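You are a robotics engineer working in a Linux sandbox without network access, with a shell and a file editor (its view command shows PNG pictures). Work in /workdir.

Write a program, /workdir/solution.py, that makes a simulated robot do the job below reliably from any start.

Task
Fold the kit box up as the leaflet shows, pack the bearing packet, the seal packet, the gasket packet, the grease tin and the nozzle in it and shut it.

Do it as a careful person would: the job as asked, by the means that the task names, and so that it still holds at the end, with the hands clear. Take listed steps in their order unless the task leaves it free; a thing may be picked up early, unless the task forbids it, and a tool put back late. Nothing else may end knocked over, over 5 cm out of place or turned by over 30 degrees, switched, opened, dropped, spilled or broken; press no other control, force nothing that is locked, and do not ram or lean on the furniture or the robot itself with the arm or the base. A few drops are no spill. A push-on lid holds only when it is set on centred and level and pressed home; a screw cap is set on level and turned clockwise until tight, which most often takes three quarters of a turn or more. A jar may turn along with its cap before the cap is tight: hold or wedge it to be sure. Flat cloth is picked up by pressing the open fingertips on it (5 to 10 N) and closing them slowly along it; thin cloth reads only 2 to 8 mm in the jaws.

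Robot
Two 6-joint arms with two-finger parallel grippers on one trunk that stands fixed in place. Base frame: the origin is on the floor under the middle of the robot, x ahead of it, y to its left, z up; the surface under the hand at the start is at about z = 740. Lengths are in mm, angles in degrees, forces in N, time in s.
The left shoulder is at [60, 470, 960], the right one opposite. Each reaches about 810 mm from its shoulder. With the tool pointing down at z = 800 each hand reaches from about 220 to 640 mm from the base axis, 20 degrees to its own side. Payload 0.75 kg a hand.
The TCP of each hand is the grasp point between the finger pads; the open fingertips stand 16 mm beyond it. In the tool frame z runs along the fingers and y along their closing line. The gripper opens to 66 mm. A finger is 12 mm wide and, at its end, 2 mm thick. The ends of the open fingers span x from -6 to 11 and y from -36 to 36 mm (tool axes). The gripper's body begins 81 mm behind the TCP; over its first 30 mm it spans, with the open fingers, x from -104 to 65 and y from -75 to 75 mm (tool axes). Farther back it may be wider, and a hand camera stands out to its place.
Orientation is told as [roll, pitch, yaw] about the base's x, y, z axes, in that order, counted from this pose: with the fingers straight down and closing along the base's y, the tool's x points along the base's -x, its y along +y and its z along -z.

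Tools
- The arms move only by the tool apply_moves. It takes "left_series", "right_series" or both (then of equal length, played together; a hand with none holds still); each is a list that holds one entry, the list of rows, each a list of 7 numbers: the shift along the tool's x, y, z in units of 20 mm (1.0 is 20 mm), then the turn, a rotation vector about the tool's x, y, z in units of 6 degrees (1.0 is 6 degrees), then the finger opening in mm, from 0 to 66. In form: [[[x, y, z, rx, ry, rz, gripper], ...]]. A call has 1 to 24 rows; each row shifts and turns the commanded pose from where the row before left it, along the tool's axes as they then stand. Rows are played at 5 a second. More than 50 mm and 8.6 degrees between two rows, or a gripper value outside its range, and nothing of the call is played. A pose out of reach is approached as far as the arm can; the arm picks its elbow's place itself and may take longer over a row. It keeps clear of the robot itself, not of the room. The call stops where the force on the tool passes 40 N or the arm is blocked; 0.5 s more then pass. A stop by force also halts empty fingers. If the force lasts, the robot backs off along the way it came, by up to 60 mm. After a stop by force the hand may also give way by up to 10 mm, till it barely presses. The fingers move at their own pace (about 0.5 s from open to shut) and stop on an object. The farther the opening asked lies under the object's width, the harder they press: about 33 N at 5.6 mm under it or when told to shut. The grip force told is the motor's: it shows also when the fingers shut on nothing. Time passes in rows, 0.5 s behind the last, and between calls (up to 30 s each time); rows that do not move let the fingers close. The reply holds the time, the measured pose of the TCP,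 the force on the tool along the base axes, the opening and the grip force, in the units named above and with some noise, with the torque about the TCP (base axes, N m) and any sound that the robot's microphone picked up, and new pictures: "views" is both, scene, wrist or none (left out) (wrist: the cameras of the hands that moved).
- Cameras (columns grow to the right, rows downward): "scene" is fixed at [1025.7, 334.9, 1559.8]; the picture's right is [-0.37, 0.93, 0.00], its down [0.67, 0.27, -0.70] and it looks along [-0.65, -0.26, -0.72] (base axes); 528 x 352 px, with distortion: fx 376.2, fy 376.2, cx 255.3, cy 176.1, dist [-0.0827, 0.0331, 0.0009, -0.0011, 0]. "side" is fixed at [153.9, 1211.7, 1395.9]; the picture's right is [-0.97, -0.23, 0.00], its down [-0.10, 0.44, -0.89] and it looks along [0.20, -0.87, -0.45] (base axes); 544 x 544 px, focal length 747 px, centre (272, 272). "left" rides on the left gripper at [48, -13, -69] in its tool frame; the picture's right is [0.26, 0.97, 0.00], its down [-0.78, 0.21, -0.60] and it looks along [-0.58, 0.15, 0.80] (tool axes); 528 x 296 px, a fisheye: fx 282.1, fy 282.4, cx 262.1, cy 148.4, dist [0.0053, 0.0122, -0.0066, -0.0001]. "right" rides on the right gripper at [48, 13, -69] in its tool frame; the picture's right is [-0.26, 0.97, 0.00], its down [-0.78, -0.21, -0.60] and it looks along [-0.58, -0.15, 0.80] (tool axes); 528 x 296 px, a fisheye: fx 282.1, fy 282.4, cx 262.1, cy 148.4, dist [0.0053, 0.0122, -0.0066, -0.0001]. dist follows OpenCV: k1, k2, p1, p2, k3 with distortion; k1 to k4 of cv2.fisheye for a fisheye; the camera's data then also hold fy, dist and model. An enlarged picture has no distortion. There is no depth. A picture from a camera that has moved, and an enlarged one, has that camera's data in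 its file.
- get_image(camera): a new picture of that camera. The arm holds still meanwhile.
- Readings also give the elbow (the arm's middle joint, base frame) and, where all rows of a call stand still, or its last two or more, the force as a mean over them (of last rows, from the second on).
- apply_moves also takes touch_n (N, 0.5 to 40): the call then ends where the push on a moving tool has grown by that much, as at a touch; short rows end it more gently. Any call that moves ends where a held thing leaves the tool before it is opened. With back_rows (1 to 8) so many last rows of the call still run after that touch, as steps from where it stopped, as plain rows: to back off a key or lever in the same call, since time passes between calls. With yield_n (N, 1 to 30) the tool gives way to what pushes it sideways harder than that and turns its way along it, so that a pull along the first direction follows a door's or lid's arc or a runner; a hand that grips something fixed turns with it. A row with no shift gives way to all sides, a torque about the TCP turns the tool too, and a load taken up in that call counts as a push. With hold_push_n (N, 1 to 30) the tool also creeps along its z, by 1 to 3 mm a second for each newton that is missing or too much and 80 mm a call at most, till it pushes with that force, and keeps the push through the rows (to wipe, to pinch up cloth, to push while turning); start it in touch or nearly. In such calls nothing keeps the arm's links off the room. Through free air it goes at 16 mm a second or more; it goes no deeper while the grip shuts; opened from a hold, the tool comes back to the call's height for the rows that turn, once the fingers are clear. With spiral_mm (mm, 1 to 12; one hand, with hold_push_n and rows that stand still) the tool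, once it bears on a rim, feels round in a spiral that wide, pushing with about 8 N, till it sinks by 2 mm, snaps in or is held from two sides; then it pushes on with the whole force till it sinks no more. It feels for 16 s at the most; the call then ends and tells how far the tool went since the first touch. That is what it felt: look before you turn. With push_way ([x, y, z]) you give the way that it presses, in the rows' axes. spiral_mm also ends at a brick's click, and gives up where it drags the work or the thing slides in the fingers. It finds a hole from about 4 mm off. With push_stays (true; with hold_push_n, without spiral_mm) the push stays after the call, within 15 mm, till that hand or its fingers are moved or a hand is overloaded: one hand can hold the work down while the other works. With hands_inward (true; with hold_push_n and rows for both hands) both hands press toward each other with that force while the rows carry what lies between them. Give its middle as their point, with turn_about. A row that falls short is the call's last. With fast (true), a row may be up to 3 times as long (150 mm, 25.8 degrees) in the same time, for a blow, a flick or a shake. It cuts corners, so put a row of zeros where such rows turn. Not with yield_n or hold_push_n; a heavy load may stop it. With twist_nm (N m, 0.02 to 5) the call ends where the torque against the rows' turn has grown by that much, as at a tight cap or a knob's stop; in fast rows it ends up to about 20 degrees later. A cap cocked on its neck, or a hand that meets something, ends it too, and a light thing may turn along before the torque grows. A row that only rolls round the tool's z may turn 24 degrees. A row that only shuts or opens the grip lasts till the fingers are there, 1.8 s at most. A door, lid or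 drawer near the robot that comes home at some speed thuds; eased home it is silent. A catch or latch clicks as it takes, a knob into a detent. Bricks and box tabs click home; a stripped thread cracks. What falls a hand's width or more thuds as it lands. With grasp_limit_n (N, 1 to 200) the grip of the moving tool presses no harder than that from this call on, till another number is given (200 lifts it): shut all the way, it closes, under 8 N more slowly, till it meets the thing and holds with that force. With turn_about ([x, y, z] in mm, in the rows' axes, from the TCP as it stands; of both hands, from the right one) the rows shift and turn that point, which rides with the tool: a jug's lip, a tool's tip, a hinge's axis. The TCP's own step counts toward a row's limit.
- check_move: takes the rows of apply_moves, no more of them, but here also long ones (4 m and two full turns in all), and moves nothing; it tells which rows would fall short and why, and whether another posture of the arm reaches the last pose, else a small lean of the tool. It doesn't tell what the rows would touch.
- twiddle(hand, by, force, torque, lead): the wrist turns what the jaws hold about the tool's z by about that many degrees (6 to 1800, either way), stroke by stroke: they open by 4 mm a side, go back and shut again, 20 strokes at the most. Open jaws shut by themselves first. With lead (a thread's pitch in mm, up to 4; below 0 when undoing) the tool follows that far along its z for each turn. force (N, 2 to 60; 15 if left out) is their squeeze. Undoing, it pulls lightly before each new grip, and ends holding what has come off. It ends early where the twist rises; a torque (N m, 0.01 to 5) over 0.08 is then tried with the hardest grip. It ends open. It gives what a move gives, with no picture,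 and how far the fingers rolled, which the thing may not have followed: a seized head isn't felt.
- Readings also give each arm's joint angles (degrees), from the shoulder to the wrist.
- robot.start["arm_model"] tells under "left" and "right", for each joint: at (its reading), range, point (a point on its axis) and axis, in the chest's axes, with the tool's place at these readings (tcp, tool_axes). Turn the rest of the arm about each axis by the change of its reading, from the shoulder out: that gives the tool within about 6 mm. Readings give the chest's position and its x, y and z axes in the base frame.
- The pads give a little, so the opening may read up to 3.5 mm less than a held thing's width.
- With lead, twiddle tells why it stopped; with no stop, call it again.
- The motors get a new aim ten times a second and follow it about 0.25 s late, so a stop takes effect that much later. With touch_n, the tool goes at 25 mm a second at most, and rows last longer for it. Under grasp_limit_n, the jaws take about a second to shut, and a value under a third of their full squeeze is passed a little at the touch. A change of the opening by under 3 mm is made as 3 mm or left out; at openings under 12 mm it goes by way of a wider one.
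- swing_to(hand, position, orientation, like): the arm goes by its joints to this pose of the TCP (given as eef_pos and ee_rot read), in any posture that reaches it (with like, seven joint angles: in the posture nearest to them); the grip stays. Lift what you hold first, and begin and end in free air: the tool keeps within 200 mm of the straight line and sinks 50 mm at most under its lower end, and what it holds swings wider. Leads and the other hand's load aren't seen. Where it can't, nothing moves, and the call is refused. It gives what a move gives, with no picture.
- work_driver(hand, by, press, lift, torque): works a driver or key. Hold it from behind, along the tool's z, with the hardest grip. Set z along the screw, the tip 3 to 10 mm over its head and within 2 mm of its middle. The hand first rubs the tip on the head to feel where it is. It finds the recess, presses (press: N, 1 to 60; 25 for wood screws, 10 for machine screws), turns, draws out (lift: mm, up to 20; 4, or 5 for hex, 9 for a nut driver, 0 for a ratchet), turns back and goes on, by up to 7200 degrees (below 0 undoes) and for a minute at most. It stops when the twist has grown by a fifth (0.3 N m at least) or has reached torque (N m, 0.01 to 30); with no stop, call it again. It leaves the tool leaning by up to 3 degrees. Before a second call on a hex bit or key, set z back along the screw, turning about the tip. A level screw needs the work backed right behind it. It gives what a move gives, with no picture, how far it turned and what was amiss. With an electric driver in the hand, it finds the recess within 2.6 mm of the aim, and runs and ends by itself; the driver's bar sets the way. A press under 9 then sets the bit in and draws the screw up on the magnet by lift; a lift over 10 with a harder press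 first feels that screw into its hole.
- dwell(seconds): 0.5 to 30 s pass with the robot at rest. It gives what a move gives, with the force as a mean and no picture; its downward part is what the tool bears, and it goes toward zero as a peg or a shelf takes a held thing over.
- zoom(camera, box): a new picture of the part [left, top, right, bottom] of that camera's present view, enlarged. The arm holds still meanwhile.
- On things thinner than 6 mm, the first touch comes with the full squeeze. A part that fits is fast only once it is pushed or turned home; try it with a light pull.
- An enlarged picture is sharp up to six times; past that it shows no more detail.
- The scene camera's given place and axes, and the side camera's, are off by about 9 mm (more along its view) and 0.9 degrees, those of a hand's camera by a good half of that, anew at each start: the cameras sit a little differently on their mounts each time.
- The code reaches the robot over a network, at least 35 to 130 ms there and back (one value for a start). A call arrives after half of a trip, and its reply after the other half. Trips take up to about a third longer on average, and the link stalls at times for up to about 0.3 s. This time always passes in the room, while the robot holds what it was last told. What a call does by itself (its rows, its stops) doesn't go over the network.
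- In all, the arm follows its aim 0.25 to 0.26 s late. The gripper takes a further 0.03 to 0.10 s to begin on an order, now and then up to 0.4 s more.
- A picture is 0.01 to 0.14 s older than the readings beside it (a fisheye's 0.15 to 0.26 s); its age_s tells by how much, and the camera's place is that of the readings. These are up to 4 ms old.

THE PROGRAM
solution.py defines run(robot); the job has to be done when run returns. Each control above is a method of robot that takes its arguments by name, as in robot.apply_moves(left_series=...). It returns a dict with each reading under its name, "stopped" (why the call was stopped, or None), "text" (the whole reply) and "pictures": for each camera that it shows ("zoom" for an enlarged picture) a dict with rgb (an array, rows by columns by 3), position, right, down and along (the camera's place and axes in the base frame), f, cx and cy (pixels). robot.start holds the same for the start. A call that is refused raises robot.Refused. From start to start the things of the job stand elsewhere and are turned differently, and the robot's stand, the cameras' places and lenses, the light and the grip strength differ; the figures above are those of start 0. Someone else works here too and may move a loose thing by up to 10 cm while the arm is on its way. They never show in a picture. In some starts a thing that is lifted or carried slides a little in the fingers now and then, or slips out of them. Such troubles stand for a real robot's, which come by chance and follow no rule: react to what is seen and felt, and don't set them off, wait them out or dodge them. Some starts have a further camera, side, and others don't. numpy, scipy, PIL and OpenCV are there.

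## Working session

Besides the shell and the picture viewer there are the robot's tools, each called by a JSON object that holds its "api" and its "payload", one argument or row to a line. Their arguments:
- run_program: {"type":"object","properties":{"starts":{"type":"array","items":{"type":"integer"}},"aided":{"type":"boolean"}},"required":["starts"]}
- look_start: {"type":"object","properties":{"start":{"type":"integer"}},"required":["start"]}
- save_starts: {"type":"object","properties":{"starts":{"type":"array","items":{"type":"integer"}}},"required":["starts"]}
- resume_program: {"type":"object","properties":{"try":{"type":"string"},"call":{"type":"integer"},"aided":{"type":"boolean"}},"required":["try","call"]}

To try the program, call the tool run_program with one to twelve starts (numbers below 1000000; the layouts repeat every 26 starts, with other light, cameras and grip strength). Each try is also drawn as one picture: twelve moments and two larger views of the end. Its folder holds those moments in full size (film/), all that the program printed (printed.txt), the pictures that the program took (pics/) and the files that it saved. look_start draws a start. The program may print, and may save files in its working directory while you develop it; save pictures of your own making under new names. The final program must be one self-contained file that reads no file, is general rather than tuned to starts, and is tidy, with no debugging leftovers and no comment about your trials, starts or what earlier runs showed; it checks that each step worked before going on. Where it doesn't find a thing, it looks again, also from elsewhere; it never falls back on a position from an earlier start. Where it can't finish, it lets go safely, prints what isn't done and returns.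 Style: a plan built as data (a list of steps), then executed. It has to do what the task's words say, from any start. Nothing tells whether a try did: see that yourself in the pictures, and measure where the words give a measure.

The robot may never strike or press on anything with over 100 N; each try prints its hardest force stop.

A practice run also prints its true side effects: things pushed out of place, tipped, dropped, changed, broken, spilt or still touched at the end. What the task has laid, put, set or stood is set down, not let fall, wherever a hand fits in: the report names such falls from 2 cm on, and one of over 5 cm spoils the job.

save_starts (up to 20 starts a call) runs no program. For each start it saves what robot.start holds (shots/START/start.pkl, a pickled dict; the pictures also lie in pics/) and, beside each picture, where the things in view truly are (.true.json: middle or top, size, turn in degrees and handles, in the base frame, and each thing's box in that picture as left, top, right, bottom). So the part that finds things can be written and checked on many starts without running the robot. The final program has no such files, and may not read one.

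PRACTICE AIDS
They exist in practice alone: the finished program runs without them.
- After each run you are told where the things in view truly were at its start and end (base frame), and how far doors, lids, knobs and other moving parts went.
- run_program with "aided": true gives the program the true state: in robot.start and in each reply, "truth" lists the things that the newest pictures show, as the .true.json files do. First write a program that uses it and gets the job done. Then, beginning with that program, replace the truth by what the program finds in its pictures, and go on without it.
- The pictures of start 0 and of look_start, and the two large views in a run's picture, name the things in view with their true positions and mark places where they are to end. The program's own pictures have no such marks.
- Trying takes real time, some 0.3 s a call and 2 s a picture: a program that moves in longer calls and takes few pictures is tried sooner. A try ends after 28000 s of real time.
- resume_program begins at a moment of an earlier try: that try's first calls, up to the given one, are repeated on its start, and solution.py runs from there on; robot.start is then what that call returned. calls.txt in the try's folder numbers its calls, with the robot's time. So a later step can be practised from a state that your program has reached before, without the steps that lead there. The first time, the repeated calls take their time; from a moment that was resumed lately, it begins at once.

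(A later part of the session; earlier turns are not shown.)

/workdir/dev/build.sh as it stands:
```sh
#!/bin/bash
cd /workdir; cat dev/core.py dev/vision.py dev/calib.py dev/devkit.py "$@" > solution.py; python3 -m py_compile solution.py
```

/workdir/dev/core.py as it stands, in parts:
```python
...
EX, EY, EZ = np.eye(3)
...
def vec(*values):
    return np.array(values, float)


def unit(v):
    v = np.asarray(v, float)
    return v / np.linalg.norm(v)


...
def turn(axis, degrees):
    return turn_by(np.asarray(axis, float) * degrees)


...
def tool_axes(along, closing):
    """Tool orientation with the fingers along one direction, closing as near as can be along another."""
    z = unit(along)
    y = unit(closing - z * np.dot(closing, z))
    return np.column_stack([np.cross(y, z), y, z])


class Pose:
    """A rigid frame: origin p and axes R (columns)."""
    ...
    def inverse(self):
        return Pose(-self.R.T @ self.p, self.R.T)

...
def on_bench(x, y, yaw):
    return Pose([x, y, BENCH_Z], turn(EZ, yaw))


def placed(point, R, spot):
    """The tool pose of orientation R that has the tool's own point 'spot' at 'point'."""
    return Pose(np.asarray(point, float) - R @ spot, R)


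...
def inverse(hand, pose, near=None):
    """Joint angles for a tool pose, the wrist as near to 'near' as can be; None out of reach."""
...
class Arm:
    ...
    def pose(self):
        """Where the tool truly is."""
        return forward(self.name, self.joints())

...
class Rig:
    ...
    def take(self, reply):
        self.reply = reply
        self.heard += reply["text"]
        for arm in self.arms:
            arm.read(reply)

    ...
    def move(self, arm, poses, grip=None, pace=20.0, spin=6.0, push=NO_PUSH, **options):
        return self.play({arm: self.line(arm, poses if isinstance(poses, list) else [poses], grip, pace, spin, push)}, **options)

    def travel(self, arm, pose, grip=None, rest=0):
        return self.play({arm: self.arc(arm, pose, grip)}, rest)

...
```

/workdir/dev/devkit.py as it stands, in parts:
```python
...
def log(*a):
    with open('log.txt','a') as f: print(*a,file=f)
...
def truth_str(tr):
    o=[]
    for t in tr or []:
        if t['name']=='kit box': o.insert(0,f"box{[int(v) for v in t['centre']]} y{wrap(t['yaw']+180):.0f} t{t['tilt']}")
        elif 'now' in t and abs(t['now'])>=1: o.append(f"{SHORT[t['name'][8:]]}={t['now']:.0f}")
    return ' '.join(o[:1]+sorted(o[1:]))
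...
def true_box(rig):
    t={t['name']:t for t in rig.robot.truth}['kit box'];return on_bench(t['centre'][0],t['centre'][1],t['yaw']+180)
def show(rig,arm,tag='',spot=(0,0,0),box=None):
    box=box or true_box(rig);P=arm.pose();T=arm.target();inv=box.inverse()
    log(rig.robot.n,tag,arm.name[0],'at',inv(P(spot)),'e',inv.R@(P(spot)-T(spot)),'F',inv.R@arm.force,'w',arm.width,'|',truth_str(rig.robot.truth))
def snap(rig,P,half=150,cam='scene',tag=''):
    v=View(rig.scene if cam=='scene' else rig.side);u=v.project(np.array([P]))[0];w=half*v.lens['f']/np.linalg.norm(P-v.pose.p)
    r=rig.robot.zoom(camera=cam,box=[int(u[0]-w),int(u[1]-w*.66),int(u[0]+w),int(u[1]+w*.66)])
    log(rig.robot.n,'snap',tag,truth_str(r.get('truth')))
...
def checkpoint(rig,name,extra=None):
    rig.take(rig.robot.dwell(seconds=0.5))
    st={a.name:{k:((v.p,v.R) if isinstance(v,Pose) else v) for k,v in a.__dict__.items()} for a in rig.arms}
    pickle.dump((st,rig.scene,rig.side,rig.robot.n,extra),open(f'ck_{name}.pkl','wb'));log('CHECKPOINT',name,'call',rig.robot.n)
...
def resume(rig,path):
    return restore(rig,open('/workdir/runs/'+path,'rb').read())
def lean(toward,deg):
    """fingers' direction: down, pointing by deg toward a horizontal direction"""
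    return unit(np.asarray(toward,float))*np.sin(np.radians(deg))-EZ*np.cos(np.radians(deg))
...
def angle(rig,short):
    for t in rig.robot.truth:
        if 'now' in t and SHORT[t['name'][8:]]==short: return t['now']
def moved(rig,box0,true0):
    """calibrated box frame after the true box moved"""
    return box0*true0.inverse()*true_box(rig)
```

{"api": "resume_program", "payload": {
  "try": "009_start0",
  "call": 31,
  "aided": true
}}

```text
start 0: the program ran to its end; ended at 154 s after 67 calls; force stops 0; side effects: kit box is still touched; kit box right side is still touched; picture: runs/016_start0/film.png
truly, at the start (base frame, mm): kit box middle [395.0, 81.0, 741.0], turned -178.0 degrees; bearing packet middle [542.0, 337.0, 754.0], turned 144.0 degrees; kit box inside top [395.0, 80.0, 743.0], turned -178.0 degrees; seal packet middle [380.0, 363.0, 753.0], turned 2.0 degrees; gasket packet middle [480.0, 474.0, 749.0], turned 61.0 degrees; grease tin middle [295.0, -305.0, 751.0], turned -36.0 degrees; nozzle middle [463.0, -413.0, 755.0], turned -95.0 degrees; kit box back wall middle [398.0, -24.0, 741.0], turned to -0.0 degrees (shut 90.0, open 0.0); kit box right back ear middle [288.0, -26.0, 741.0], turned to 0.0 degrees (shut 90.0, open 0.0); kit box lid middle [401.0, -124.0, 741.0], turned to 0.0 degrees (shut 90.0, open 0.0); kit box right lid wing middle [301.0, -130.0, 741.0], turned to 0.0 degrees (shut 90.0, open 0.0); kit box inner wall middle [391.0, 240.0, 741.0], turned to 0.0 degrees (shut 90.0, open 0.0); kit box right side middle [285.0, 78.0, 741.0], turned to 0.0 degrees (shut 90.0, open 0.0); kit box wall top middle [392.0, 213.0, 741.0], turned to -0.0 degrees (shut 90.0, open 0.0); kit box left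 back ear middle [508.0, -20.0, 741.0], turned to 0.0 degrees (shut 90.0, open 0.0); kit box front wall middle [392.0, 187.0, 741.0], turned to -0.0 degrees (shut 90.0, open 0.0)
truly, at the end (base frame, mm): kit box middle [418.0, 79.0, 751.0], turned 179.0 degrees; bearing packet middle [542.0, 337.0, 754.0], turned 144.0 degrees; kit box inside top [418.0, 77.0, 752.0], turned 179.0 degrees; seal packet middle [380.0, 363.0, 753.0], turned 2.0 degrees; gasket packet middle [480.0, 474.0, 749.0], turned 61.0 degrees; grease tin middle [295.0, -305.0, 751.0], turned -36.0 degrees; nozzle middle [463.0, -413.0, 755.0], turned -95.0 degrees; kit box right side middle [315.0, 81.0, 774.0], turned to 41.2 degrees (shut 90.0, open 0.0); kit box right back ear middle [314.0, -24.0, 773.0], turned to 0.0 degrees (shut 90.0, open 0.0); kit box right front ear middle [317.0, 188.0, 774.0], turned to 0.0 degrees (shut 90.0, open 0.0); kit box back wall middle [416.0, -26.0, 751.0], turned to -0.2 degrees (shut 90.0, open 0.0); kit box front wall middle [420.0, 184.0, 751.0], turned to 0.0 degrees (shut 90.0, open 0.0); kit box wall top middle [421.0, 211.0, 751.0], turned to -0.0 degrees (shut 90.0, open 0.0); kit box inner wall middle [421.0, 238.0, 751.0], turned to -0.0 degrees (shut 90.0, open 0.0); kit box left side middle [528.0, 77.0, 743.0], turned to 0.3 degrees (shut 90.0, open 0.0); kit box right lid wing middle [315.0, -127.0, 757.0], turned to 0.0 degrees (shut 90.0, open 0.0)
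truly, parts that move: kit box back wall turns from 90 (shut) to 0 (open) degrees: -0 at the start, -0.2 to -0 on the way, -0.2 at the end; kit box right back ear turns from 90 (shut) to 0 (open) degrees: 0 at the start, 0 to 0 on the way, 0 at the end; kit box lid turns from 90 (shut) to 0 (open) degrees: 0 at the start, 0 to 0 on the way, 0 at the end; kit box right lid wing turns from 90 (shut) to 0 (open) degrees: 0 at the start, 0 to 0 on the way, 0 at the end; kit box inner wall turns from 90 (shut) to 0 (open) degrees: 0 at the start, 0 to 0 on the way, -0 at the end; kit box right side turns from 90 (shut) to 0 (open) degrees: 0 at the start, 0 to 60.6 on the way, 41.2 at the end; kit box wall top turns from 90 (shut) to 0 (open) degrees: -0 at the start, -0 to -0 on the way, -0 at the end; kit box left back ear turns from 90 (shut) to 0 (open) degrees: 0 at the start, 0 to 0 on the way, 0 at the end
```

```bash
cd /workdir; d=$(ls -d runs/*|tail -1); cat $d/log.txt
```

```text
touch g 0.0 w 65.9 A [-72.5  -1.    4.1] B [-138.4   -0.3    1.8] F [-1.3  1.2  7.9] T -0.17
press g 0.0 w 65.6 A [-72.7  -1.2   4. ] B [-138.3   -0.8    1.5] F [ 0.1  0.5 15.2] T -0.46
S2 g 2.7 w 60.5 A [-73.5  -0.7   3.6] B [-133.9   -0.3    1.3] F [-1.2  1.4 14.7] T -0.5
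S4 g 2.9 w 60.5 A [-73.8  -0.2   3. ] B [-134.3    0.1    1.2] F [-5.5  6.2 14. ] T -0.35
S6 g 6.8 w 60.5 A [-73.5  -0.4   3. ] B [-134.    -0.1    1.2] F [-5.9  6.7 13.6] T -0.37
S8 g 6.8 w 60.5 A [-73.5  -0.7   3.1] B [-133.9   -0.3    1.3] F [-5.5  5.5 14.3] T -0.35
S10 g 9.2 w 58.9 A [-73.2  -1.1   3. ] B [-132.1   -0.6    1.1] F [-2.8  3.2 14.2] T -0.37
S12 g 9.6 w 57.6 A [-74.3  -1.2   3. ] B [-131.9   -0.6    1.4] F [-6.4  6.  13.7] T -0.37
S14 g 12.5 w 57.3 A [-74.3  -1.5   3. ] B [-131.5   -0.9    1.3] F [-4.1  2.6 13.9] T -0.31
S16 g 14.9 w 42.9 A [-81.8  -2.8   2.8] B [-124.7   -2.2    1.5] F [-5.   2.9 13.2] T -0.27
45 pic  l box[411, 78, 742] y0 t0
== S3 g 3.7 w 65.3 A [-69.4  -1.6   2.7] B [-134.6   -1.4   -0.1] F [-3.7  1.3 21.2] T -0.72
r0 g 3.5 w 65.3 A [-69.3  -1.6   2.5] B [-134.5   -1.     2. ] F [-3.1  2.6 20.5] T -0.75
r3 g 3.5 w 65.3 A [-69.1  -1.6   2.7] B [-134.4   -0.9    5.4] F [-1.9  3.7 22.5] T -0.81
r6 g 0.2 w 49.0 A [-70.6  -1.6   2.9] B [-119.3   -1.2    7.6] F [ 0.7  0.5 20.1] T -0.47
54 pic  l box[409, 80, 742] y0 t0
== S6 g 7.6 w 63.4 A [-72.1   1.6   2.7] B [-135.5    1.6    0.3] F [-5.5  3.6 26.3] T -0.67
r0 g 6.6 w 63.4 A [-72.4   1.7   2.7] B [-135.8    1.7    2.7] F [-7.   7.8 26.7] T -0.86
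r3 g 6.4 w 63.4 A [-71.9   1.6   2.8] B [-135.3    1.6    6.2] F [-7.3  9.3 27.2] T -0.89
r6 g 5.5 w 63.0 A [-72.1   1.6   3. ] B [-134.7    1.6    9.8] F [-7.   9.6 26.5] T -0.86
r9 g 4.6 w 63.0 A [-72.    1.5   2.7] B [-134.3    1.6   12.4] F [-2.5  6.8 21.8] T -0.94
r12 g 0.2 w 34.2 A [-73.9   1.4   2.9] B [-107.5    1.5    9.4] F [ 0.9  1.8 18.9] T -0.35
65 pic  l box[405, 81, 742] y0 t0
== S9 g 6.8 w 63.0 A [-72.5   2.7   2.7] B [-135.4    2.7    0.1] F [-6.6  5.3 24.8] T -0.63
r0 g 7.1 w 63.0 A [-72.7   2.5   2.9] B [-135.7    2.6    2.9] F [-5.6  5.9 24. ] T -0.76
r3 g 5.9 w 63.0 A [-72.2   2.6   2.8] B [-135.1    2.6    6.2] F [-6.8  8.9 24.9] T -0.87
r6 g 8.4 w 62.4 A [-72.1   2.5   2.8] B [-134.2    2.5    9.6] F [-7.9  9.2 26.4] T -0.9
r9 g 8.5 w 62.1 A [-72.3   2.7   2.7] B [-133.6    2.7   12.3] F [-8.3 11.7 27.4] T -0.91
r12 g 7.3 w 61.8 A [-72.2   2.5   2.9] B [-132.7    2.6   15.5] F [-8.4 11.9 28.4] T -0.87
r15 g 5.8 w 61.4 A [-71.9   2.4   2.7] B [-131.3    2.5   18.4] F [-9.  12.9 28.7] T -0.86
r18 g 9.2 w 61.1 A [-71.6   2.    3. ] B [-129.8    2.1   21.6] F [-8.9 13.  29.9] T -0.75
r21 g 7.7 w 60.5 A [-71.3   2.    2.7] B [-128.1    2.    23.7] F [-10.   13.3  29.4] T -0.67
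r24 g 6.3 w 59.8 A [-71.5   1.9   3. ] B [-126.4    1.9   26.9] F [-9.4 12.  27.3] T -0.61
r27 g 8.3 w 59.2 A [-71.1   1.6   2.9] B [-124.1    1.6   29.3] F [-9.9 11.6 28.4] T -0.52
r30 g 6.4 w 58.6 A [-71.1   1.2   2.9] B [-122.4    1.2   31.3] F [-10.5  13.3  29.1] T -0.46
r33 g 7.7 w 57.6 A [-70.9   0.8   3.1] B [-119.7    0.9   33.7] F [-9.5 13.1 28.8] T -0.37
r36 g 5.6 w 57.0 A [-71.    0.4   3. ] B [-117.9    0.7   35.4] F [-9.3 12.9 28.4] T -0.35
r39 g 6.0 w 55.7 A [-70.8  -0.7   3.2] B [-114.8   -0.3   37.3] F [-10.   12.8  28.2] T -0.28
85 pic  l box[409, 78, 742] y0 t0 RS=24
== S12 g 10.1 w 58.6 A [-72.3  -0.8   2.8] B [-130.8    0.1    0.1] F [-2.5  1.7 23.9] T -0.57
r0 g 10.0 w 58.2 A [-72.2  -0.7   2.8] B [-130.4    0.1    2.8] F [-4.4  3.7 23.6] T -0.6
r3 g 9.6 w 57.6 A [-72.1  -0.7   2.7] B [-129.6    0.1    5.9] F [-4.7  5.4 24.5] T -0.54
r6 g 9.5 w 57.0 A [-72.1  -0.6   2.8] B [-128.8    0.1    8.8] F [-3.3  2.7 24.7] T -0.44
r9 g 9.8 w 56.0 A [-71.9  -0.6   2.8] B [-127.3    0.2   11.3] F [-3.9  4.7 24. ] T -0.56
r12 g 9.5 w 55.0 A [-72.   -0.7   3. ] B [-125.9    0.1   14.3] F [-4.4  5.5 24.8] T -0.47
r15 g 9.5 w 54.1 A [-71.9  -0.8   3. ] B [-124.2   -0.1   16.6] F [-5.5  5.7 23.5] T -0.45
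r18 g 8.9 w 53.4 A [-71.8  -0.7   3. ] B [-122.8    0.1   18.8] F [-5.6  6.4 23.7] T -0.43
r21 g 9.8 w 52.2 A [-71.8  -0.8   3.1] B [-120.8   -0.    21.1] F [-5.5  7.2 24.1] T -0.4
r24 g 8.6 w 49.0 A [-74.6  -0.8   3.2] B [-119.5   -0.1   22.7] F [-8.7  8.2 25. ] T -0.26
```

```bash
cd /workdir
cat > tmp/e.py <<'E'
def experiment(rig):
    place=resume(rig,'009_start0/ck_cal.pkl');box=box0=on_bench(*place);t0=true_box(rig)
    L,R=rig.left,rig.right
    def lp(x,z,roll,w):
        return placed(box(vec(x,0,z)),box.R@turn(EY,roll)@tool_axes(-EZ,EX),vec(3.3,w/2,16))
    xa=-71
    A=lambda:vec(3.3,L.width/2,16)
    def st(tag,look=True):
        P=box.inverse()*L.pose();a=P(A());b=P(A()*(1,-1,1));g=rig.reply['left_gripper_force']
        if look: rig.robot.get_image(camera='left')
        log(rig.robot.n,tag,'g',g,'w',L.width,'A',a,'B',b,'F',box.R.T@L.force,truth_str(rig.robot.truth) if look else '')
    rig.travel(L,lp(xa,40,-2.5,66),66,rest=1)
    P=-23*EZ
    rig.move(L,[lp(xa,10,-2.5,66),lp(xa,3,-2.5,66)],pace=8,rest=1);st('touch',0)
    rig.move(L,lp(xa,3,-2.5,66),push=P)
    for k in range(4):
        rig.move(L,lp(xa,3,-2.5,L.width-3),13,push=P,rest=6,grasp_limit_n=8.5);st(f'== stroke {k}')
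        w0=L.width
        if w0<25: break
        for roll in (10,20,30,40):
            rig.move(L,lp(xa,3,roll,L.width-2-k),13,push=P,spin=3,rest=0);st(f'r{roll}',roll in(20,40))
            if L.width<20: break
        if L.width<20: break
        ws=list(np.arange(L.width+4,w0+4,4).clip(0,66));ws=ws or [L.width+4]
        rig.move(L,[lp(xa,3,roll,w) for w in ws]+[lp(xa,3,-2.5,ws[-1])],ws+ws[-1:],push=P,spin=5);st('back')
    checkpoint(rig,'a',(box.p,box.R))
    rig.move(L,lp(xa,3,0,L.width),13,push=P,rest=1,grasp_limit_n=30);st('vert')
    xa=-83
    rig.move(L,lp(xa,3,0,6),0,push=P,rest=5);st('pinch')
    for top in (0,15,30,40):
        rig.move(L,lp(xa,3,top,L.width),0,push=P*.6,spin=3,rest=1);st(f'over{top}')
        rig.move(L,lp(xa,3,0,L.width),0,push=P*.6,spin=5)
        rig.move(L,lp(xa,3,0,45),45,push=P*.6,rest=2);st('open')
        if top==0:
            rig.move(L,lp(xa,3,0,6),0,push=P,rest=5);st('pinch');rig.take(rig.robot.dwell(seconds=30));st('30s')
            rig.move(L,lp(xa,3,0,45),45,push=P*.6,rest=2);st('open')
        if angle(rig,'RS')>88: break
        rig.move(L,lp(xa,3,0,6),0,push=P,rest=5)
    rig.take(rig.robot.dwell(seconds=30));st('30s')
    rig.move(L,lp(xa+10,3,0,66),66,push=P*.1,rest=1)
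    rig.move(L,lp(xa+10,70,0,66),66,rest=1);st('up');snap(rig,box(vec(-100,0,0)))
    checkpoint(rig,'b',(box.p,box.R))
E
dev/build.sh tmp/e.py
```

```text
(no output)
```

{"api": "resume_program", "payload": {
  "try": "009_start0",
  "call": 31,
  "aided": true
}}

```text
start 0: the program ran to its end; ended at 205 s after 68 calls; force stops 0; side effects: none; picture: runs/017_start0/film.png
truly, at the start (base frame, mm): kit box middle [395.0, 81.0, 741.0], turned -178.0 degrees; bearing packet middle [542.0, 337.0, 754.0], turned 144.0 degrees; kit box inside top [395.0, 80.0, 743.0], turned -178.0 degrees; seal packet middle [380.0, 363.0, 753.0], turned 2.0 degrees; gasket packet middle [480.0, 474.0, 749.0], turned 61.0 degrees; grease tin middle [295.0, -305.0, 751.0], turned -36.0 degrees; nozzle middle [463.0, -413.0, 755.0], turned -95.0 degrees; kit box back wall middle [398.0, -24.0, 741.0], turned to -0.0 degrees (shut 90.0, open 0.0); kit box right back ear middle [288.0, -26.0, 741.0], turned to 0.0 degrees (shut 90.0, open 0.0); kit box lid middle [401.0, -124.0, 741.0], turned to 0.0 degrees (shut 90.0, open 0.0); kit box right lid wing middle [301.0, -130.0, 741.0], turned to 0.0 degrees (shut 90.0, open 0.0); kit box inner wall middle [391.0, 240.0, 741.0], turned to 0.0 degrees (shut 90.0, open 0.0); kit box right side middle [285.0, 78.0, 741.0], turned to 0.0 degrees (shut 90.0, open 0.0); kit box wall top middle [392.0, 213.0, 741.0], turned to -0.0 degrees (shut 90.0, open 0.0); kit box left back ear middle [508.0, -20.0, 741.0], turned to 0.0 degrees (shut 90.0, open 0.0); kit box front wall middle [392.0, 187.0, 741.0], turned to -0.0 degrees (shut 90.0, open 0.0)
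truly, at the end (base frame, mm): kit box middle [407.0, 67.0, 742.0], turned 180.0 degrees; bearing packet middle [542.0, 337.0, 754.0], turned 144.0 degrees; kit box inside top [407.0, 65.0, 743.0], turned 180.0 degrees; seal packet middle [380.0, 363.0, 753.0], turned 2.0 degrees; gasket packet middle [480.0, 474.0, 749.0], turned 61.0 degrees; grease tin middle [295.0, -305.0, 751.0], turned -36.0 degrees; nozzle middle [463.0, -413.0, 755.0], turned -95.0 degrees; kit box right side middle [310.0, 67.0, 763.0], turned to 65.7 degrees (shut 90.0, open 0.0); kit box right front ear middle [311.0, 174.0, 763.0], turned to -0.1 degrees (shut 90.0, open 0.0); kit box right back ear middle [310.0, -38.0, 763.0], turned to 0.0 degrees (shut 90.0, open 0.0); kit box front wall middle [407.0, 172.0, 742.0], turned to 0.0 degrees (shut 90.0, open 0.0); kit box back wall middle [406.0, -39.0, 742.0], turned to -0.0 degrees (shut 90.0, open 0.0); kit box wall top middle [407.0, 199.0, 742.0], turned to -0.0 degrees (shut 90.0, open 0.0); kit box inner wall middle [407.0, 225.0, 742.0], turned to -0.0 degrees (shut 90.0, open 0.0); kit box right lid wing middle [306.0, -141.0, 742.0], turned to 0.0 degrees (shut 90.0, open 0.0); kit box left side middle [517.0, 66.0, 742.0], turned to 0.2 degrees (shut 90.0, open 0.0)
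truly, parts that move: kit box back wall turns from 90 (shut) to 0 (open) degrees: -0 at the start, -0 to -0 on the way, -0 at the end; kit box right back ear turns from 90 (shut) to 0 (open) degrees: 0 at the start, 0 to 0 on the way, 0 at the end; kit box lid turns from 90 (shut) to 0 (open) degrees: 0 at the start, 0 to 0 on the way, 0 at the end; kit box right lid wing turns from 90 (shut) to 0 (open) degrees: 0 at the start, 0 to 0 on the way, 0 at the end; kit box inner wall turns from 90 (shut) to 0 (open) degrees: 0 at the start, 0 to 0 on the way, -0 at the end; kit box right side turns from 90 (shut) to 0 (open) degrees: 0 at the start, 0 to 119 on the way, 65.7 at the end; kit box wall top turns from 90 (shut) to 0 (open) degrees: -0 at the start, -0 to -0 on the way, -0 at the end; kit box left back ear turns from 90 (shut) to 0 (open) degrees: 0 at the start, 0 to 0 on the way, 0 at the end
```

```bash
cd /workdir; d=$(ls -d runs/*|tail -1); cat $d/log.txt
```

```text
33 touch g 0.0 w 65.9 A [-72.1   0.1   4.2] B [-138.     0.5    1.2] F [-0.5  2.2  8. ] 
36 == stroke 0 g 9.0 w 60.8 A [-73.9   1.1   2.7] B [-134.7    1.4    0.2] F [-5.5  2.6 28.3] box[395, 81, 741] y2 t0
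37 r10 g 6.2 w 60.2 A [-73.2   1.1   3. ] B [-132.5    1.4   13.6] F [-8.8 12.  29.1] 
39 r20 g 6.8 w 58.6 A [-72.8   0.4   3. ] B [-127.8    0.6   23.1] F [-10.5  13.7  30.5] box[395, 80, 741] y2 t0 RS=30
40 r30 g 6.0 w 57.0 A [-71.2  -1.7   3. ] B [-120.8   -1.6   31.2] F [-9.9 13.3 30.6] 
42 r40 g 7.6 w 54.4 A [-70.3  -3.7   3.1] B [-112.7   -3.5   37.2] F [-11.4  14.8  32.1] box[398, 78, 741] y2 t0 RS=53
44 back g 0.3 w 63.0 A [-71.   -2.3   2.8] B [-133.9   -1.8    0.1] F [ 4.3 -7.8 12.1] box[398, 79, 741] y2 t0 RS=22
46 == stroke 1 g 7.2 w 54.7 A [-73.8  -0.9   2.4] B [-128.4   -0.    -0.1] F [-1.7  0.5 19.8] box[396, 80, 741] y2 t0 RS=22
47 r10 g 6.0 w 52.5 A [-73.5  -1.2   3. ] B [-125.2   -0.4   12.1] F [-7.4 10.2 27.4] 
49 r20 g 8.2 w 49.9 A [-73.   -1.5   2.9] B [-119.9   -0.8   19.8] F [-6.8  9.2 28.9] box[396, 80, 741] y2 t0 RS=53
50 r30 g 6.7 w 46.4 A [-72.6  -2.1   3. ] B [-113.    -1.6   25.9] F [-9.2 12.2 31. ] 
52 r40 g 6.1 w 42.9 A [-70.8  -4.4   3.3] B [-104.2   -3.9   30.3] F [-11.3  14.1  32.5] box[399, 78, 741] y2 t0 RS=80
54 back g 0.9 w 55.0 A [-73.9  -3.2   2.9] B [-128.8   -2.4    0.3] F [ 3.4 -8.8 11.1] box[399, 79, 741] y2 t0 RS=28
56 == stroke 2 g 3.9 w 35.8 A [-75.7  -2.1   2.4] B [-111.4   -1.6    0.5] F [-0.5 -0.5 18.6] box[398, 79, 741] y2 t0 RS=52
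57 r10 g 2.5 w 15.0 A [-75.3  -2.5   3. ] B [-90.1  -2.4   5.5] F [-0.2  0.9 21.2] 
CHECKPOINT a call 58
60 vert g 2.6 w 12.8 A [-74.7  -2.4   2.8] B [-87.5  -2.3   2.8] F [ 0.5 -5.2 14.2] box[398, 79, 741] y2 t0 RS=83
62 pinch g 32.7 w 1.9 A [-81.2  -1.3   2.9] B [-83.1  -1.3   2.9] F [ 5.5 -7.7 12.5] box[400, 80, 741] y2 t0 RS=89
64 over0 g 32.7 w 1.9 A [-81.9  -0.6   2.9] B [-83.8  -0.6   2.9] F [-2.5  3.3 13.6] box[400, 80, 741] y2 t0 RS=89
67 open g 1.3 w 45.4 A [-75.9   0.9   3.2] B [-121.3    0.8    2.8] F [ 5.4 -5.6  6.4] box[404, 81, 741] y1 t0 RS=49
69 pinch g 33.3 w 1.9 A [-95.    0.8   2.7] B [-96.9   0.9   2.7] F [-10.4  11.2  30.8] box[387, 79, 741] y1 t0 RS=91
71 30s g 32.8 w 1.9 A [-92.6  -1.1   2.8] B [-94.5  -1.1   2.8] F [-6.4  6.  27.3] box[389, 78, 741] y1 t0 RS=90
73 open g 1.0 w 45.4 A [-81.1  -0.6   3.1] B [-126.5   -0.3    2.9] F [ 4.8 -6.8  5.9] box[398, 78, 741] y1 t0 RS=52
76 over15 g 33.3 w 1.9 A [-92.7  -2.7   2.8] B [-94.5  -2.6   3.4] F [-8.1  7.9 19.8] box[389, 75, 741] y1 t0 RS=104
79 open g 1.7 w 45.1 A [-77.5   1.5   3.2] B [-122.6    1.5    3. ] F [ 6.2 -5.8  6.8] box[394, 78, 741] y1 t0 RS=56
82 over30 g 32.8 w 2.6 A [-87.6  -5.1   2.8] B [-89.9  -5.1   4.1] F [-9.8  7.  20.8] box[394, 72, 741] y2 t0 RS=113
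85 open g 1.3 w 45.8 A [-77.7   1.    3. ] B [-123.5    1.1    2.8] F [ 5.4 -6.   5.7] box[398, 76, 741] y1 t0 RS=61
88 over40 g 32.8 w 4.2 A [-83.2  -8.7   2.8] B [-86.5  -8.7   5.4] F [-9.   5.6 21.9] box[398, 66, 741] y2 t0 RS=119
91 open g 1.1 w 45.4 A [-76.1   0.5   3. ] B [-121.5    0.5    2.6] F [ 5.  -5.3  6.9] box[399, 72, 741] y1 t0 RS=66
94 30s g 33.4 w 1.9 A [-94.7  -0.5   2.6] B [-96.6  -0.5   2.7] F [-7.8  5.5 27. ] box[387, 70, 741] y1 t0 RS=91
97 up g 0.1 w 65.9 A [-72.5  -1.9  70.8] B [-138.4   -1.8   70.9] F [ 0.   0.9 -3.6] box[407, 67, 742] y0 t0 RS=66
98 snap  box[407, 67, 742] y0 t0 RS=66
CHECKPOINT b call 99
```

```bash
cd /workdir
cat > tmp/e.py <<'E'
def experiment(rig):
    place=resume(rig,'017_start0/ck_b.pkl')
    box0=Pose(*place);t0=on_bench(395,81,2.);box=moved(rig,box0,t0) if rig.robot.get_image(camera='scene') else 0
    L,R=rig.left,rig.right
    def lp(x,z,roll,w):
        return placed(box(vec(x,0,z)),box.R@turn(EY,roll)@tool_axes(-EZ,EX),vec(3.3,w/2,16))
    A=lambda:vec(3.3,L.width/2,16)
    def st(tag,look=True):
        P=box.inverse()*L.pose();a=P(A());b=P(A()*(1,-1,1));g=rig.reply['left_gripper_force']
        if look: rig.robot.get_image(camera='left')
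        log(rig.robot.n,tag,'g',g,'w',L.width,'A',a,'B',b,'F',box.R.T@L.force,truth_str(rig.robot.truth) if look else '')
    xa=-44;P=-15*EZ
    for top in (130,150,165):
        rig.move(L,[lp(xa,70,1,66),lp(xa,3,1,66)],pace=12);rig.move(L,lp(xa,3,1,66),push=P,rest=1,grasp_limit_n=30);st('down')
        rig.move(L,lp(xa,3,30,66),push=P,rest=1);st('roll')
        for al in range(100,top+1,5):
            a=np.radians(al);B=vec(-86.5-36*np.cos(a)-1.5*np.sin(a),1.5+36*np.sin(a)-1.5*np.cos(a));d=B-(xa,3)
            w=np.hypot(*d);roll=np.degrees(np.arctan2(d[1],-d[0]))
            rig.move(L,lp(xa,3,roll,w),w,push=P,rest=0)
            if al%10==0 or al==top: st(f'al{al} r{roll:.0f}')
        ws=list(np.arange(w+5,66,5))+[66]
        rig.move(L,[lp(xa,3,30,w) for w in ws]+[lp(xa,3,1,66)],ws+[66],push=P*.6);st('open')
        rig.move(L,lp(xa,70,1,66),rest=1);st('up');box=moved(rig,box0,t0)
        xa=-41 if top==130 else -36
    checkpoint(rig,'b',(box0.p,box0.R))
E
dev/build.sh tmp/e.py
```

```text
(no output)
```

{"api": "resume_program", "payload": {
  "try": "017_start0",
  "call": 99,
  "aided": true
}}

```text
start 0: the program ran to its end; ended at 212 s after 6 calls; force stops 0; side effects: kit box is still touched; kit box right side is still touched; picture: runs/018_start0/film.png
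truly, at the start (base frame, mm): kit box middle [395.0, 81.0, 741.0], turned -178.0 degrees; bearing packet middle [542.0, 337.0, 754.0], turned 144.0 degrees; kit box inside top [395.0, 80.0, 743.0], turned -178.0 degrees; seal packet middle [380.0, 363.0, 753.0], turned 2.0 degrees; gasket packet middle [480.0, 474.0, 749.0], turned 61.0 degrees; grease tin middle [295.0, -305.0, 751.0], turned -36.0 degrees; nozzle middle [463.0, -413.0, 755.0], turned -95.0 degrees; kit box back wall middle [398.0, -24.0, 741.0], turned to -0.0 degrees (shut 90.0, open 0.0); kit box right back ear middle [288.0, -26.0, 741.0], turned to 0.0 degrees (shut 90.0, open 0.0); kit box lid middle [401.0, -124.0, 741.0], turned to 0.0 degrees (shut 90.0, open 0.0); kit box right lid wing middle [301.0, -130.0, 741.0], turned to 0.0 degrees (shut 90.0, open 0.0); kit box inner wall middle [391.0, 240.0, 741.0], turned to 0.0 degrees (shut 90.0, open 0.0); kit box right side middle [285.0, 78.0, 741.0], turned to 0.0 degrees (shut 90.0, open 0.0); kit box wall top middle [392.0, 213.0, 741.0], turned to -0.0 degrees (shut 90.0, open 0.0); kit box left back ear middle [508.0, -20.0, 741.0], turned to 0.0 degrees (shut 90.0, open 0.0); kit box front wall middle [392.0, 187.0, 741.0], turned to -0.0 degrees (shut 90.0, open 0.0)
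truly, at the end (base frame, mm): kit box middle [408.0, 65.0, 741.0], turned 180.0 degrees; bearing packet middle [542.0, 337.0, 754.0], turned 144.0 degrees; kit box inside top [408.0, 64.0, 743.0], turned 180.0 degrees; seal packet middle [380.0, 363.0, 753.0], turned 2.0 degrees; gasket packet middle [480.0, 474.0, 749.0], turned 61.0 degrees; grease tin middle [295.0, -305.0, 751.0], turned -36.0 degrees; nozzle middle [463.0, -413.0, 755.0], turned -95.0 degrees; kit box right side middle [319.0, 66.0, 765.0], turned to 83.7 degrees (shut 90.0, open 0.0); kit box right back ear middle [319.0, -39.0, 765.0], turned to 0.0 degrees (shut 90.0, open 0.0); kit box right front ear middle [320.0, 173.0, 765.0], turned to -0.1 degrees (shut 90.0, open 0.0); kit box back wall middle [408.0, -40.0, 742.0], turned to 0.0 degrees (shut 90.0, open 0.0); kit box front wall middle [409.0, 171.0, 742.0], turned to 0.0 degrees (shut 90.0, open 0.0); kit box wall top middle [409.0, 197.0, 742.0], turned to -0.0 degrees (shut 90.0, open 0.0); kit box left side middle [519.0, 65.0, 742.0], turned to 0.2 degrees (shut 90.0, open 0.0); kit box inner wall middle [409.0, 224.0, 742.0], turned to -0.0 degrees (shut 90.0, open 0.0); kit box left back ear middle [518.0, -40.0, 742.0], turned to 0.2 degrees (shut 90.0, open 0.0)
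truly, parts that move: kit box back wall turns from 90 (shut) to 0 (open) degrees: -0 at the start, -0 to -0 on the way, 0 at the end; kit box right back ear turns from 90 (shut) to 0 (open) degrees: 0 at the start, 0 to 0 on the way, 0 at the end; kit box lid turns from 90 (shut) to 0 (open) degrees: 0 at the start, 0 to 0 on the way, 0 at the end; kit box right lid wing turns from 90 (shut) to 0 (open) degrees: 0 at the start, 0 to 0 on the way, 0 at the end; kit box inner wall turns from 90 (shut) to 0 (open) degrees: 0 at the start, 0 to 0 on the way, -0 at the end; kit box right side turns from 90 (shut) to 0 (open) degrees: 0 at the start, 0 to 119 on the way, 83.7 at the end; kit box wall top turns from 90 (shut) to 0 (open) degrees: -0 at the start, -0 to -0 on the way, -0 at the end; kit box left back ear turns from 90 (shut) to 0 (open) degrees: 0 at the start, 0 to 0.2 on the way, 0.2 at the end
```

```bash
cd /workdir; d=$(ls -d runs/*|tail -1); cat $d/log.txt
```

```text
103 down g 0.1 w 65.6 A [-44.3  -1.4   3.8] B [-109.9   -1.3    5.1] F [-3.   1.5 18.6] box[407, 67, 741] y0 t0 RS=66
105 roll g 0.1 w 64.3 A [-42.5  -2.2   3.1] B [-98.4  -2.2  34.9] F [-8.5  8.9 18.7] box[408, 65, 741] y0 t0 RS=84
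Traceback (most recent call last):
  File "solution.py", line 609, in run
    try: experiment(rig)
         ~~~~~~~~~~^^^^^
  File "solution.py", line 653, in experiment
    rig.move(L,lp(xa,3,roll,w),w,push=P,rest=0)
    ~~~~~~~~^^^^^^^^^^^^^^^^^^^^^^^^^^^^^^^^^^^
  File "solution.py", line 286, in move
    return self.play({arm: self.line(arm, poses if isinstance(poses, list) else [poses], grip, pace, spin, push)}, **options)
                           ~~~~~~~~~^^^^^^^^^^^^^^^^^^^^^^^^^^^^^^^^^^^^^^^^^^^^^^^^^^^^^^^^^^^^^^^^^^^^^^^^^^^^
  File "solution.py", line 267, in line
    raise Failed(f"the {arm.name} hand can't reach {pose.p.round()}")
<run_path>.Failed: the left hand can't reach [348.  66. 772.]
```

```bash
cd /workdir; sed -i 's/placed(box(vec(x,0,z)),box.R@turn(EY,roll)@tool_axes(-EZ,EX)/placed(box(vec(x,55,z)),box.R@turn(EY,roll)@tool_axes(-EZ,EX)/' tmp/e.py; dev/build.sh tmp/e.py
```

```text
(no output)
```

{"api": "resume_program", "payload": {
  "try": "017_start0",
  "call": 99,
  "aided": true
}}

```text
start 0: the program ran to its end; ended at 218 s after 14 calls; force stops 0; side effects: kit box is still touched; kit box right side is still touched; picture: runs/019_start0/film.png
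truly, at the start (base frame, mm): kit box middle [395.0, 81.0, 741.0], turned -178.0 degrees; bearing packet middle [542.0, 337.0, 754.0], turned 144.0 degrees; kit box inside top [395.0, 80.0, 743.0], turned -178.0 degrees; seal packet middle [380.0, 363.0, 753.0], turned 2.0 degrees; gasket packet middle [480.0, 474.0, 749.0], turned 61.0 degrees; grease tin middle [295.0, -305.0, 751.0], turned -36.0 degrees; nozzle middle [463.0, -413.0, 755.0], turned -95.0 degrees; kit box back wall middle [398.0, -24.0, 741.0], turned to -0.0 degrees (shut 90.0, open 0.0); kit box right back ear middle [288.0, -26.0, 741.0], turned to 0.0 degrees (shut 90.0, open 0.0); kit box lid middle [401.0, -124.0, 741.0], turned to 0.0 degrees (shut 90.0, open 0.0); kit box right lid wing middle [301.0, -130.0, 741.0], turned to 0.0 degrees (shut 90.0, open 0.0); kit box inner wall middle [391.0, 240.0, 741.0], turned to 0.0 degrees (shut 90.0, open 0.0); kit box right side middle [285.0, 78.0, 741.0], turned to 0.0 degrees (shut 90.0, open 0.0); kit box wall top middle [392.0, 213.0, 741.0], turned to -0.0 degrees (shut 90.0, open 0.0); kit box left back ear middle [508.0, -20.0, 741.0], turned to 0.0 degrees (shut 90.0, open 0.0); kit box front wall middle [392.0, 187.0, 741.0], turned to -0.0 degrees (shut 90.0, open 0.0)
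truly, at the end (base frame, mm): kit box middle [413.0, 61.0, 741.0], turned 180.0 degrees; bearing packet middle [542.0, 337.0, 754.0], turned 144.0 degrees; kit box inside top [413.0, 59.0, 743.0], turned 180.0 degrees; seal packet middle [380.0, 363.0, 753.0], turned 2.0 degrees; gasket packet middle [480.0, 474.0, 749.0], turned 61.0 degrees; grease tin middle [295.0, -305.0, 751.0], turned -36.0 degrees; nozzle middle [463.0, -413.0, 755.0], turned -95.0 degrees; kit box right side middle [339.0, 61.0, 762.0], turned to 121.3 degrees (shut 90.0, open 0.0); kit box right front ear middle [340.0, 169.0, 762.0], turned to -0.1 degrees (shut 90.0, open 0.0); kit box front wall middle [414.0, 166.0, 742.0], turned to 0.2 degrees (shut 90.0, open 0.0); kit box wall top middle [414.0, 193.0, 742.0], turned to -0.0 degrees (shut 90.0, open 0.0); kit box inner wall middle [414.0, 220.0, 742.0], turned to -0.0 degrees (shut 90.0, open 0.0); kit box right back ear middle [338.0, -43.0, 762.0], turned to 0.0 degrees (shut 90.0, open 0.0); kit box back wall middle [413.0, -44.0, 741.0], turned to -0.0 degrees (shut 90.0, open 0.0); kit box left side middle [523.0, 60.0, 742.0], turned to 0.2 degrees (shut 90.0, open 0.0); kit box left front ear middle [524.0, 168.0, 742.0], turned to 0.3 degrees (shut 90.0, open 0.0)
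truly, parts that move: kit box back wall turns from 90 (shut) to 0 (open) degrees: -0 at the start, -0 to -0 on the way, -0 at the end; kit box right back ear turns from 90 (shut) to 0 (open) degrees: 0 at the start, 0 to 0 on the way, 0 at the end; kit box lid turns from 90 (shut) to 0 (open) degrees: 0 at the start, 0 to 0 on the way, 0 at the end; kit box right lid wing turns from 90 (shut) to 0 (open) degrees: 0 at the start, 0 to 0 on the way, 0 at the end; kit box inner wall turns from 90 (shut) to 0 (open) degrees: 0 at the start, 0 to 0 on the way, -0 at the end; kit box right side turns from 90 (shut) to 0 (open) degrees: 0 at the start, 0 to 121.3 on the way, 121.3 at the end; kit box wall top turns from 90 (shut) to 0 (open) degrees: -0 at the start, -0 to -0 on the way, -0 at the end; kit box left back ear turns from 90 (shut) to 0 (open) degrees: 0 at the start, 0 to 0 on the way, 0 at the end
```

```bash
cd /workdir; d=$(ls -d runs/*|tail -1); cat $d/log.txt
```

```text
103 down g 0.0 w 65.3 A [-44.8  55.2   3.6] B [-110.1   55.1    5. ] F [-1.9  0.5 21.8] box[407, 67, 741] y0 t0 RS=66
105 roll g 0.0 w 64.0 A [-42.4  54.    3. ] B [-98.   53.9  34.7] F [-7.7 10.1 19.9] box[409, 65, 741] y0 t0 RS=84
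107 al100 r42 g 0.0 w 48.3 A [-44.1  50.8   3.1] B [-80.3  50.9  35.1] F [-10.5  10.4  23. ] box[413, 62, 741] y-1 t0 RS=103
110 al110 r46 g 0.0 w 42.9 A [-43.   49.4   3. ] B [-73.1  49.2  33.5] F [-10.2   9.2  22.7] box[414, 61, 741] y-1 t0 RS=112
113 al120 r50 g 0.1 w 37.1 A [-42.9  48.6   3.1] B [-67.4  48.4  31. ] F [-9.7  8.1 22.1] box[413, 61, 741] y0 t0 RS=121
Traceback (most recent call last):
  File "solution.py", line 609, in run
    try: experiment(rig)
         ~~~~~~~~~~^^^^^
  File "solution.py", line 653, in experiment
    rig.move(L,lp(xa,3,roll,w),w,push=P,rest=0)
    ~~~~~~~~^^^^^^^^^^^^^^^^^^^^^^^^^^^^^^^^^^^
  File "solution.py", line 286, in move
    return self.play({arm: self.line(arm, poses if isinstance(poses, list) else [poses], grip, pace, spin, push)}, **options)
                           ~~~~~~~~~^^^^^^^^^^^^^^^^^^^^^^^^^^^^^^^^^^^^^^^^^^^^^^^^^^^^^^^^^^^^^^^^^^^^^^^^^^^^
  File "solution.py", line 267, in line
    raise Failed(f"the {arm.name} hand can't reach {pose.p.round()}")
<run_path>.Failed: the left hand can't reach [356. 121. 767.]
```

```bash
cd /workdir; cat > tmp/e.py <<'E'
def experiment(rig):
    place=resume(rig,'017_start0/ck_b.pkl')
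    box0=Pose(*place);t0=on_bench(395,81,2.);box=moved(rig,box0,t0) if rig.robot.get_image(camera='scene') else 0
    L,R=rig.left,rig.right
    Rr=box.R@tool_axes(lean(vec(0.3,1,0),30),vec(-1,0.3,0));tipc=vec(8,0,16)
    hp=lambda z:placed(box(vec(45,-55,z)),Rr,tipc)
    Rl=box.R@tool_axes(lean(-EY,20),EX);sp=vec(8,-33,16)
    lp=lambda x,z:placed(box(vec(x,45,z)),Rl,sp)
    rig.move(L,lp(-115,70));rig.travel(R,hp(40),0)
    rig.move(R,[hp(10),hp(3.5)],pace=8);rig.move(R,hp(3.5),push=-20*EZ,rest=1);show(rig,R,'hold',tipc,box)
    def st(tag):
        T=box.R.T@rig.reply['left_ft_torque'];rig.robot.get_image(camera='left');show(rig,L,tag,sp,box)
    for top in (135,150,170):
        rig.move(L,[lp(-115,70),lp(-115,36)],rest=1);st('ready')
        for al in [70,80,90,105,120,135,150,160,170]:
            if al>top: break
            a=np.radians(al);B=vec(-86.5-38*np.cos(a)-1.5*np.sin(a),1.5+38*np.sin(a)-1.5*np.cos(a))
            rig.move(L,lp(*B),pace=4,rest=1)
            if top==135 or al>=135: st(f'al{al}')
        rig.move(L,[lp(-80,42),lp(-115,42)],pace=8,rest=1);st('released')
    rig.move(L,lp(-115,80))
    # bench friction
    rig.move(R,hp(3.5),push=-10*EZ,rest=1)
    d=unit((hp(0).p-vec(60,-470,0))*(1,1,0))
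    for f in (1,2,3,4,5,6,7):
        rig.move(R,hp(3.5),push=-10*EZ-f*d,rest=1);show(rig,R,f'drag{f}',tipc,box)
    checkpoint(rig,'b',(box0.p,box0.R))
E
dev/build.sh tmp/e.py
```

```text
(no output)
```

{"api": "resume_program", "payload": {
  "try": "017_start0",
  "call": 99,
  "aided": true
}}

```text
start 0: the program ran to its end; ended at 270 s after 61 calls; force stops 0; side effects: kit box is still touched; picture: runs/020_start0/film.png
truly, at the start (base frame, mm): kit box middle [395.0, 81.0, 741.0], turned -178.0 degrees; bearing packet middle [542.0, 337.0, 754.0], turned 144.0 degrees; kit box inside top [395.0, 80.0, 743.0], turned -178.0 degrees; seal packet middle [380.0, 363.0, 753.0], turned 2.0 degrees; gasket packet middle [480.0, 474.0, 749.0], turned 61.0 degrees; grease tin middle [295.0, -305.0, 751.0], turned -36.0 degrees; nozzle middle [463.0, -413.0, 755.0], turned -95.0 degrees; kit box back wall middle [398.0, -24.0, 741.0], turned to -0.0 degrees (shut 90.0, open 0.0); kit box right back ear middle [288.0, -26.0, 741.0], turned to 0.0 degrees (shut 90.0, open 0.0); kit box lid middle [401.0, -124.0, 741.0], turned to 0.0 degrees (shut 90.0, open 0.0); kit box right lid wing middle [301.0, -130.0, 741.0], turned to 0.0 degrees (shut 90.0, open 0.0); kit box inner wall middle [391.0, 240.0, 741.0], turned to 0.0 degrees (shut 90.0, open 0.0); kit box right side middle [285.0, 78.0, 741.0], turned to 0.0 degrees (shut 90.0, open 0.0); kit box wall top middle [392.0, 213.0, 741.0], turned to -0.0 degrees (shut 90.0, open 0.0); kit box left back ear middle [508.0, -20.0, 741.0], turned to 0.0 degrees (shut 90.0, open 0.0); kit box front wall middle [392.0, 187.0, 741.0], turned to -0.0 degrees (shut 90.0, open 0.0)
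truly, at the end (base frame, mm): kit box middle [404.0, 64.0, 741.0], turned 180.0 degrees; bearing packet middle [542.0, 337.0, 754.0], turned 144.0 degrees; kit box inside top [404.0, 62.0, 743.0], turned 180.0 degrees; seal packet middle [380.0, 363.0, 753.0], turned 2.0 degrees; gasket packet middle [480.0, 474.0, 749.0], turned 61.0 degrees; grease tin middle [295.0, -305.0, 751.0], turned -36.0 degrees; nozzle middle [463.0, -413.0, 755.0], turned -95.0 degrees; kit box back wall middle [403.0, -42.0, 742.0], turned to 0.0 degrees (shut 90.0, open 0.0); kit box left side middle [514.0, 63.0, 742.0], turned to 0.2 degrees (shut 90.0, open 0.0); kit box left back ear middle [513.0, -42.0, 742.0], turned to 0.1 degrees (shut 90.0, open 0.0); kit box right side middle [317.0, 64.0, 765.0], turned to 87.7 degrees (shut 90.0, open 0.0); kit box right front ear middle [301.0, 167.0, 764.0], turned to -33.9 degrees (shut 90.0, open 0.0); kit box front wall middle [405.0, 169.0, 742.0], turned to 0.0 degrees (shut 90.0, open 0.0); kit box right back ear middle [301.0, -36.0, 764.0], turned to -34.0 degrees (shut 90.0, open 0.0); kit box wall top middle [405.0, 196.0, 742.0], turned to -0.0 degrees (shut 90.0, open 0.0); kit box lid middle [403.0, -142.0, 742.0], turned to -0.0 degrees (shut 90.0, open 0.0)
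truly, parts that move: kit box back wall turns from 90 (shut) to 0 (open) degrees: -0 at the start, -0 to -0 on the way, 0 at the end; kit box right back ear turns from 90 (shut) to 0 (open) degrees: 0 at the start, -71.9 to 0 on the way, -34 at the end; kit box lid turns from 90 (shut) to 0 (open) degrees: 0 at the start, 0 to 0 on the way, -0 at the end; kit box right lid wing turns from 90 (shut) to 0 (open) degrees: 0 at the start, 0 to 0 on the way, 0 at the end; kit box inner wall turns from 90 (shut) to 0 (open) degrees: 0 at the start, 0 to 0 on the way, -0 at the end; kit box right side turns from 90 (shut) to 0 (open) degrees: 0 at the start, 0 to 159.2 on the way, 87.7 at the end; kit box wall top turns from 90 (shut) to 0 (open) degrees: -0 at the start, -0 to -0 on the way, -0 at the end; kit box left back ear turns from 90 (shut) to 0 (open) degrees: 0 at the start, 0 to 0.2 on the way, 0.1 at the end
```

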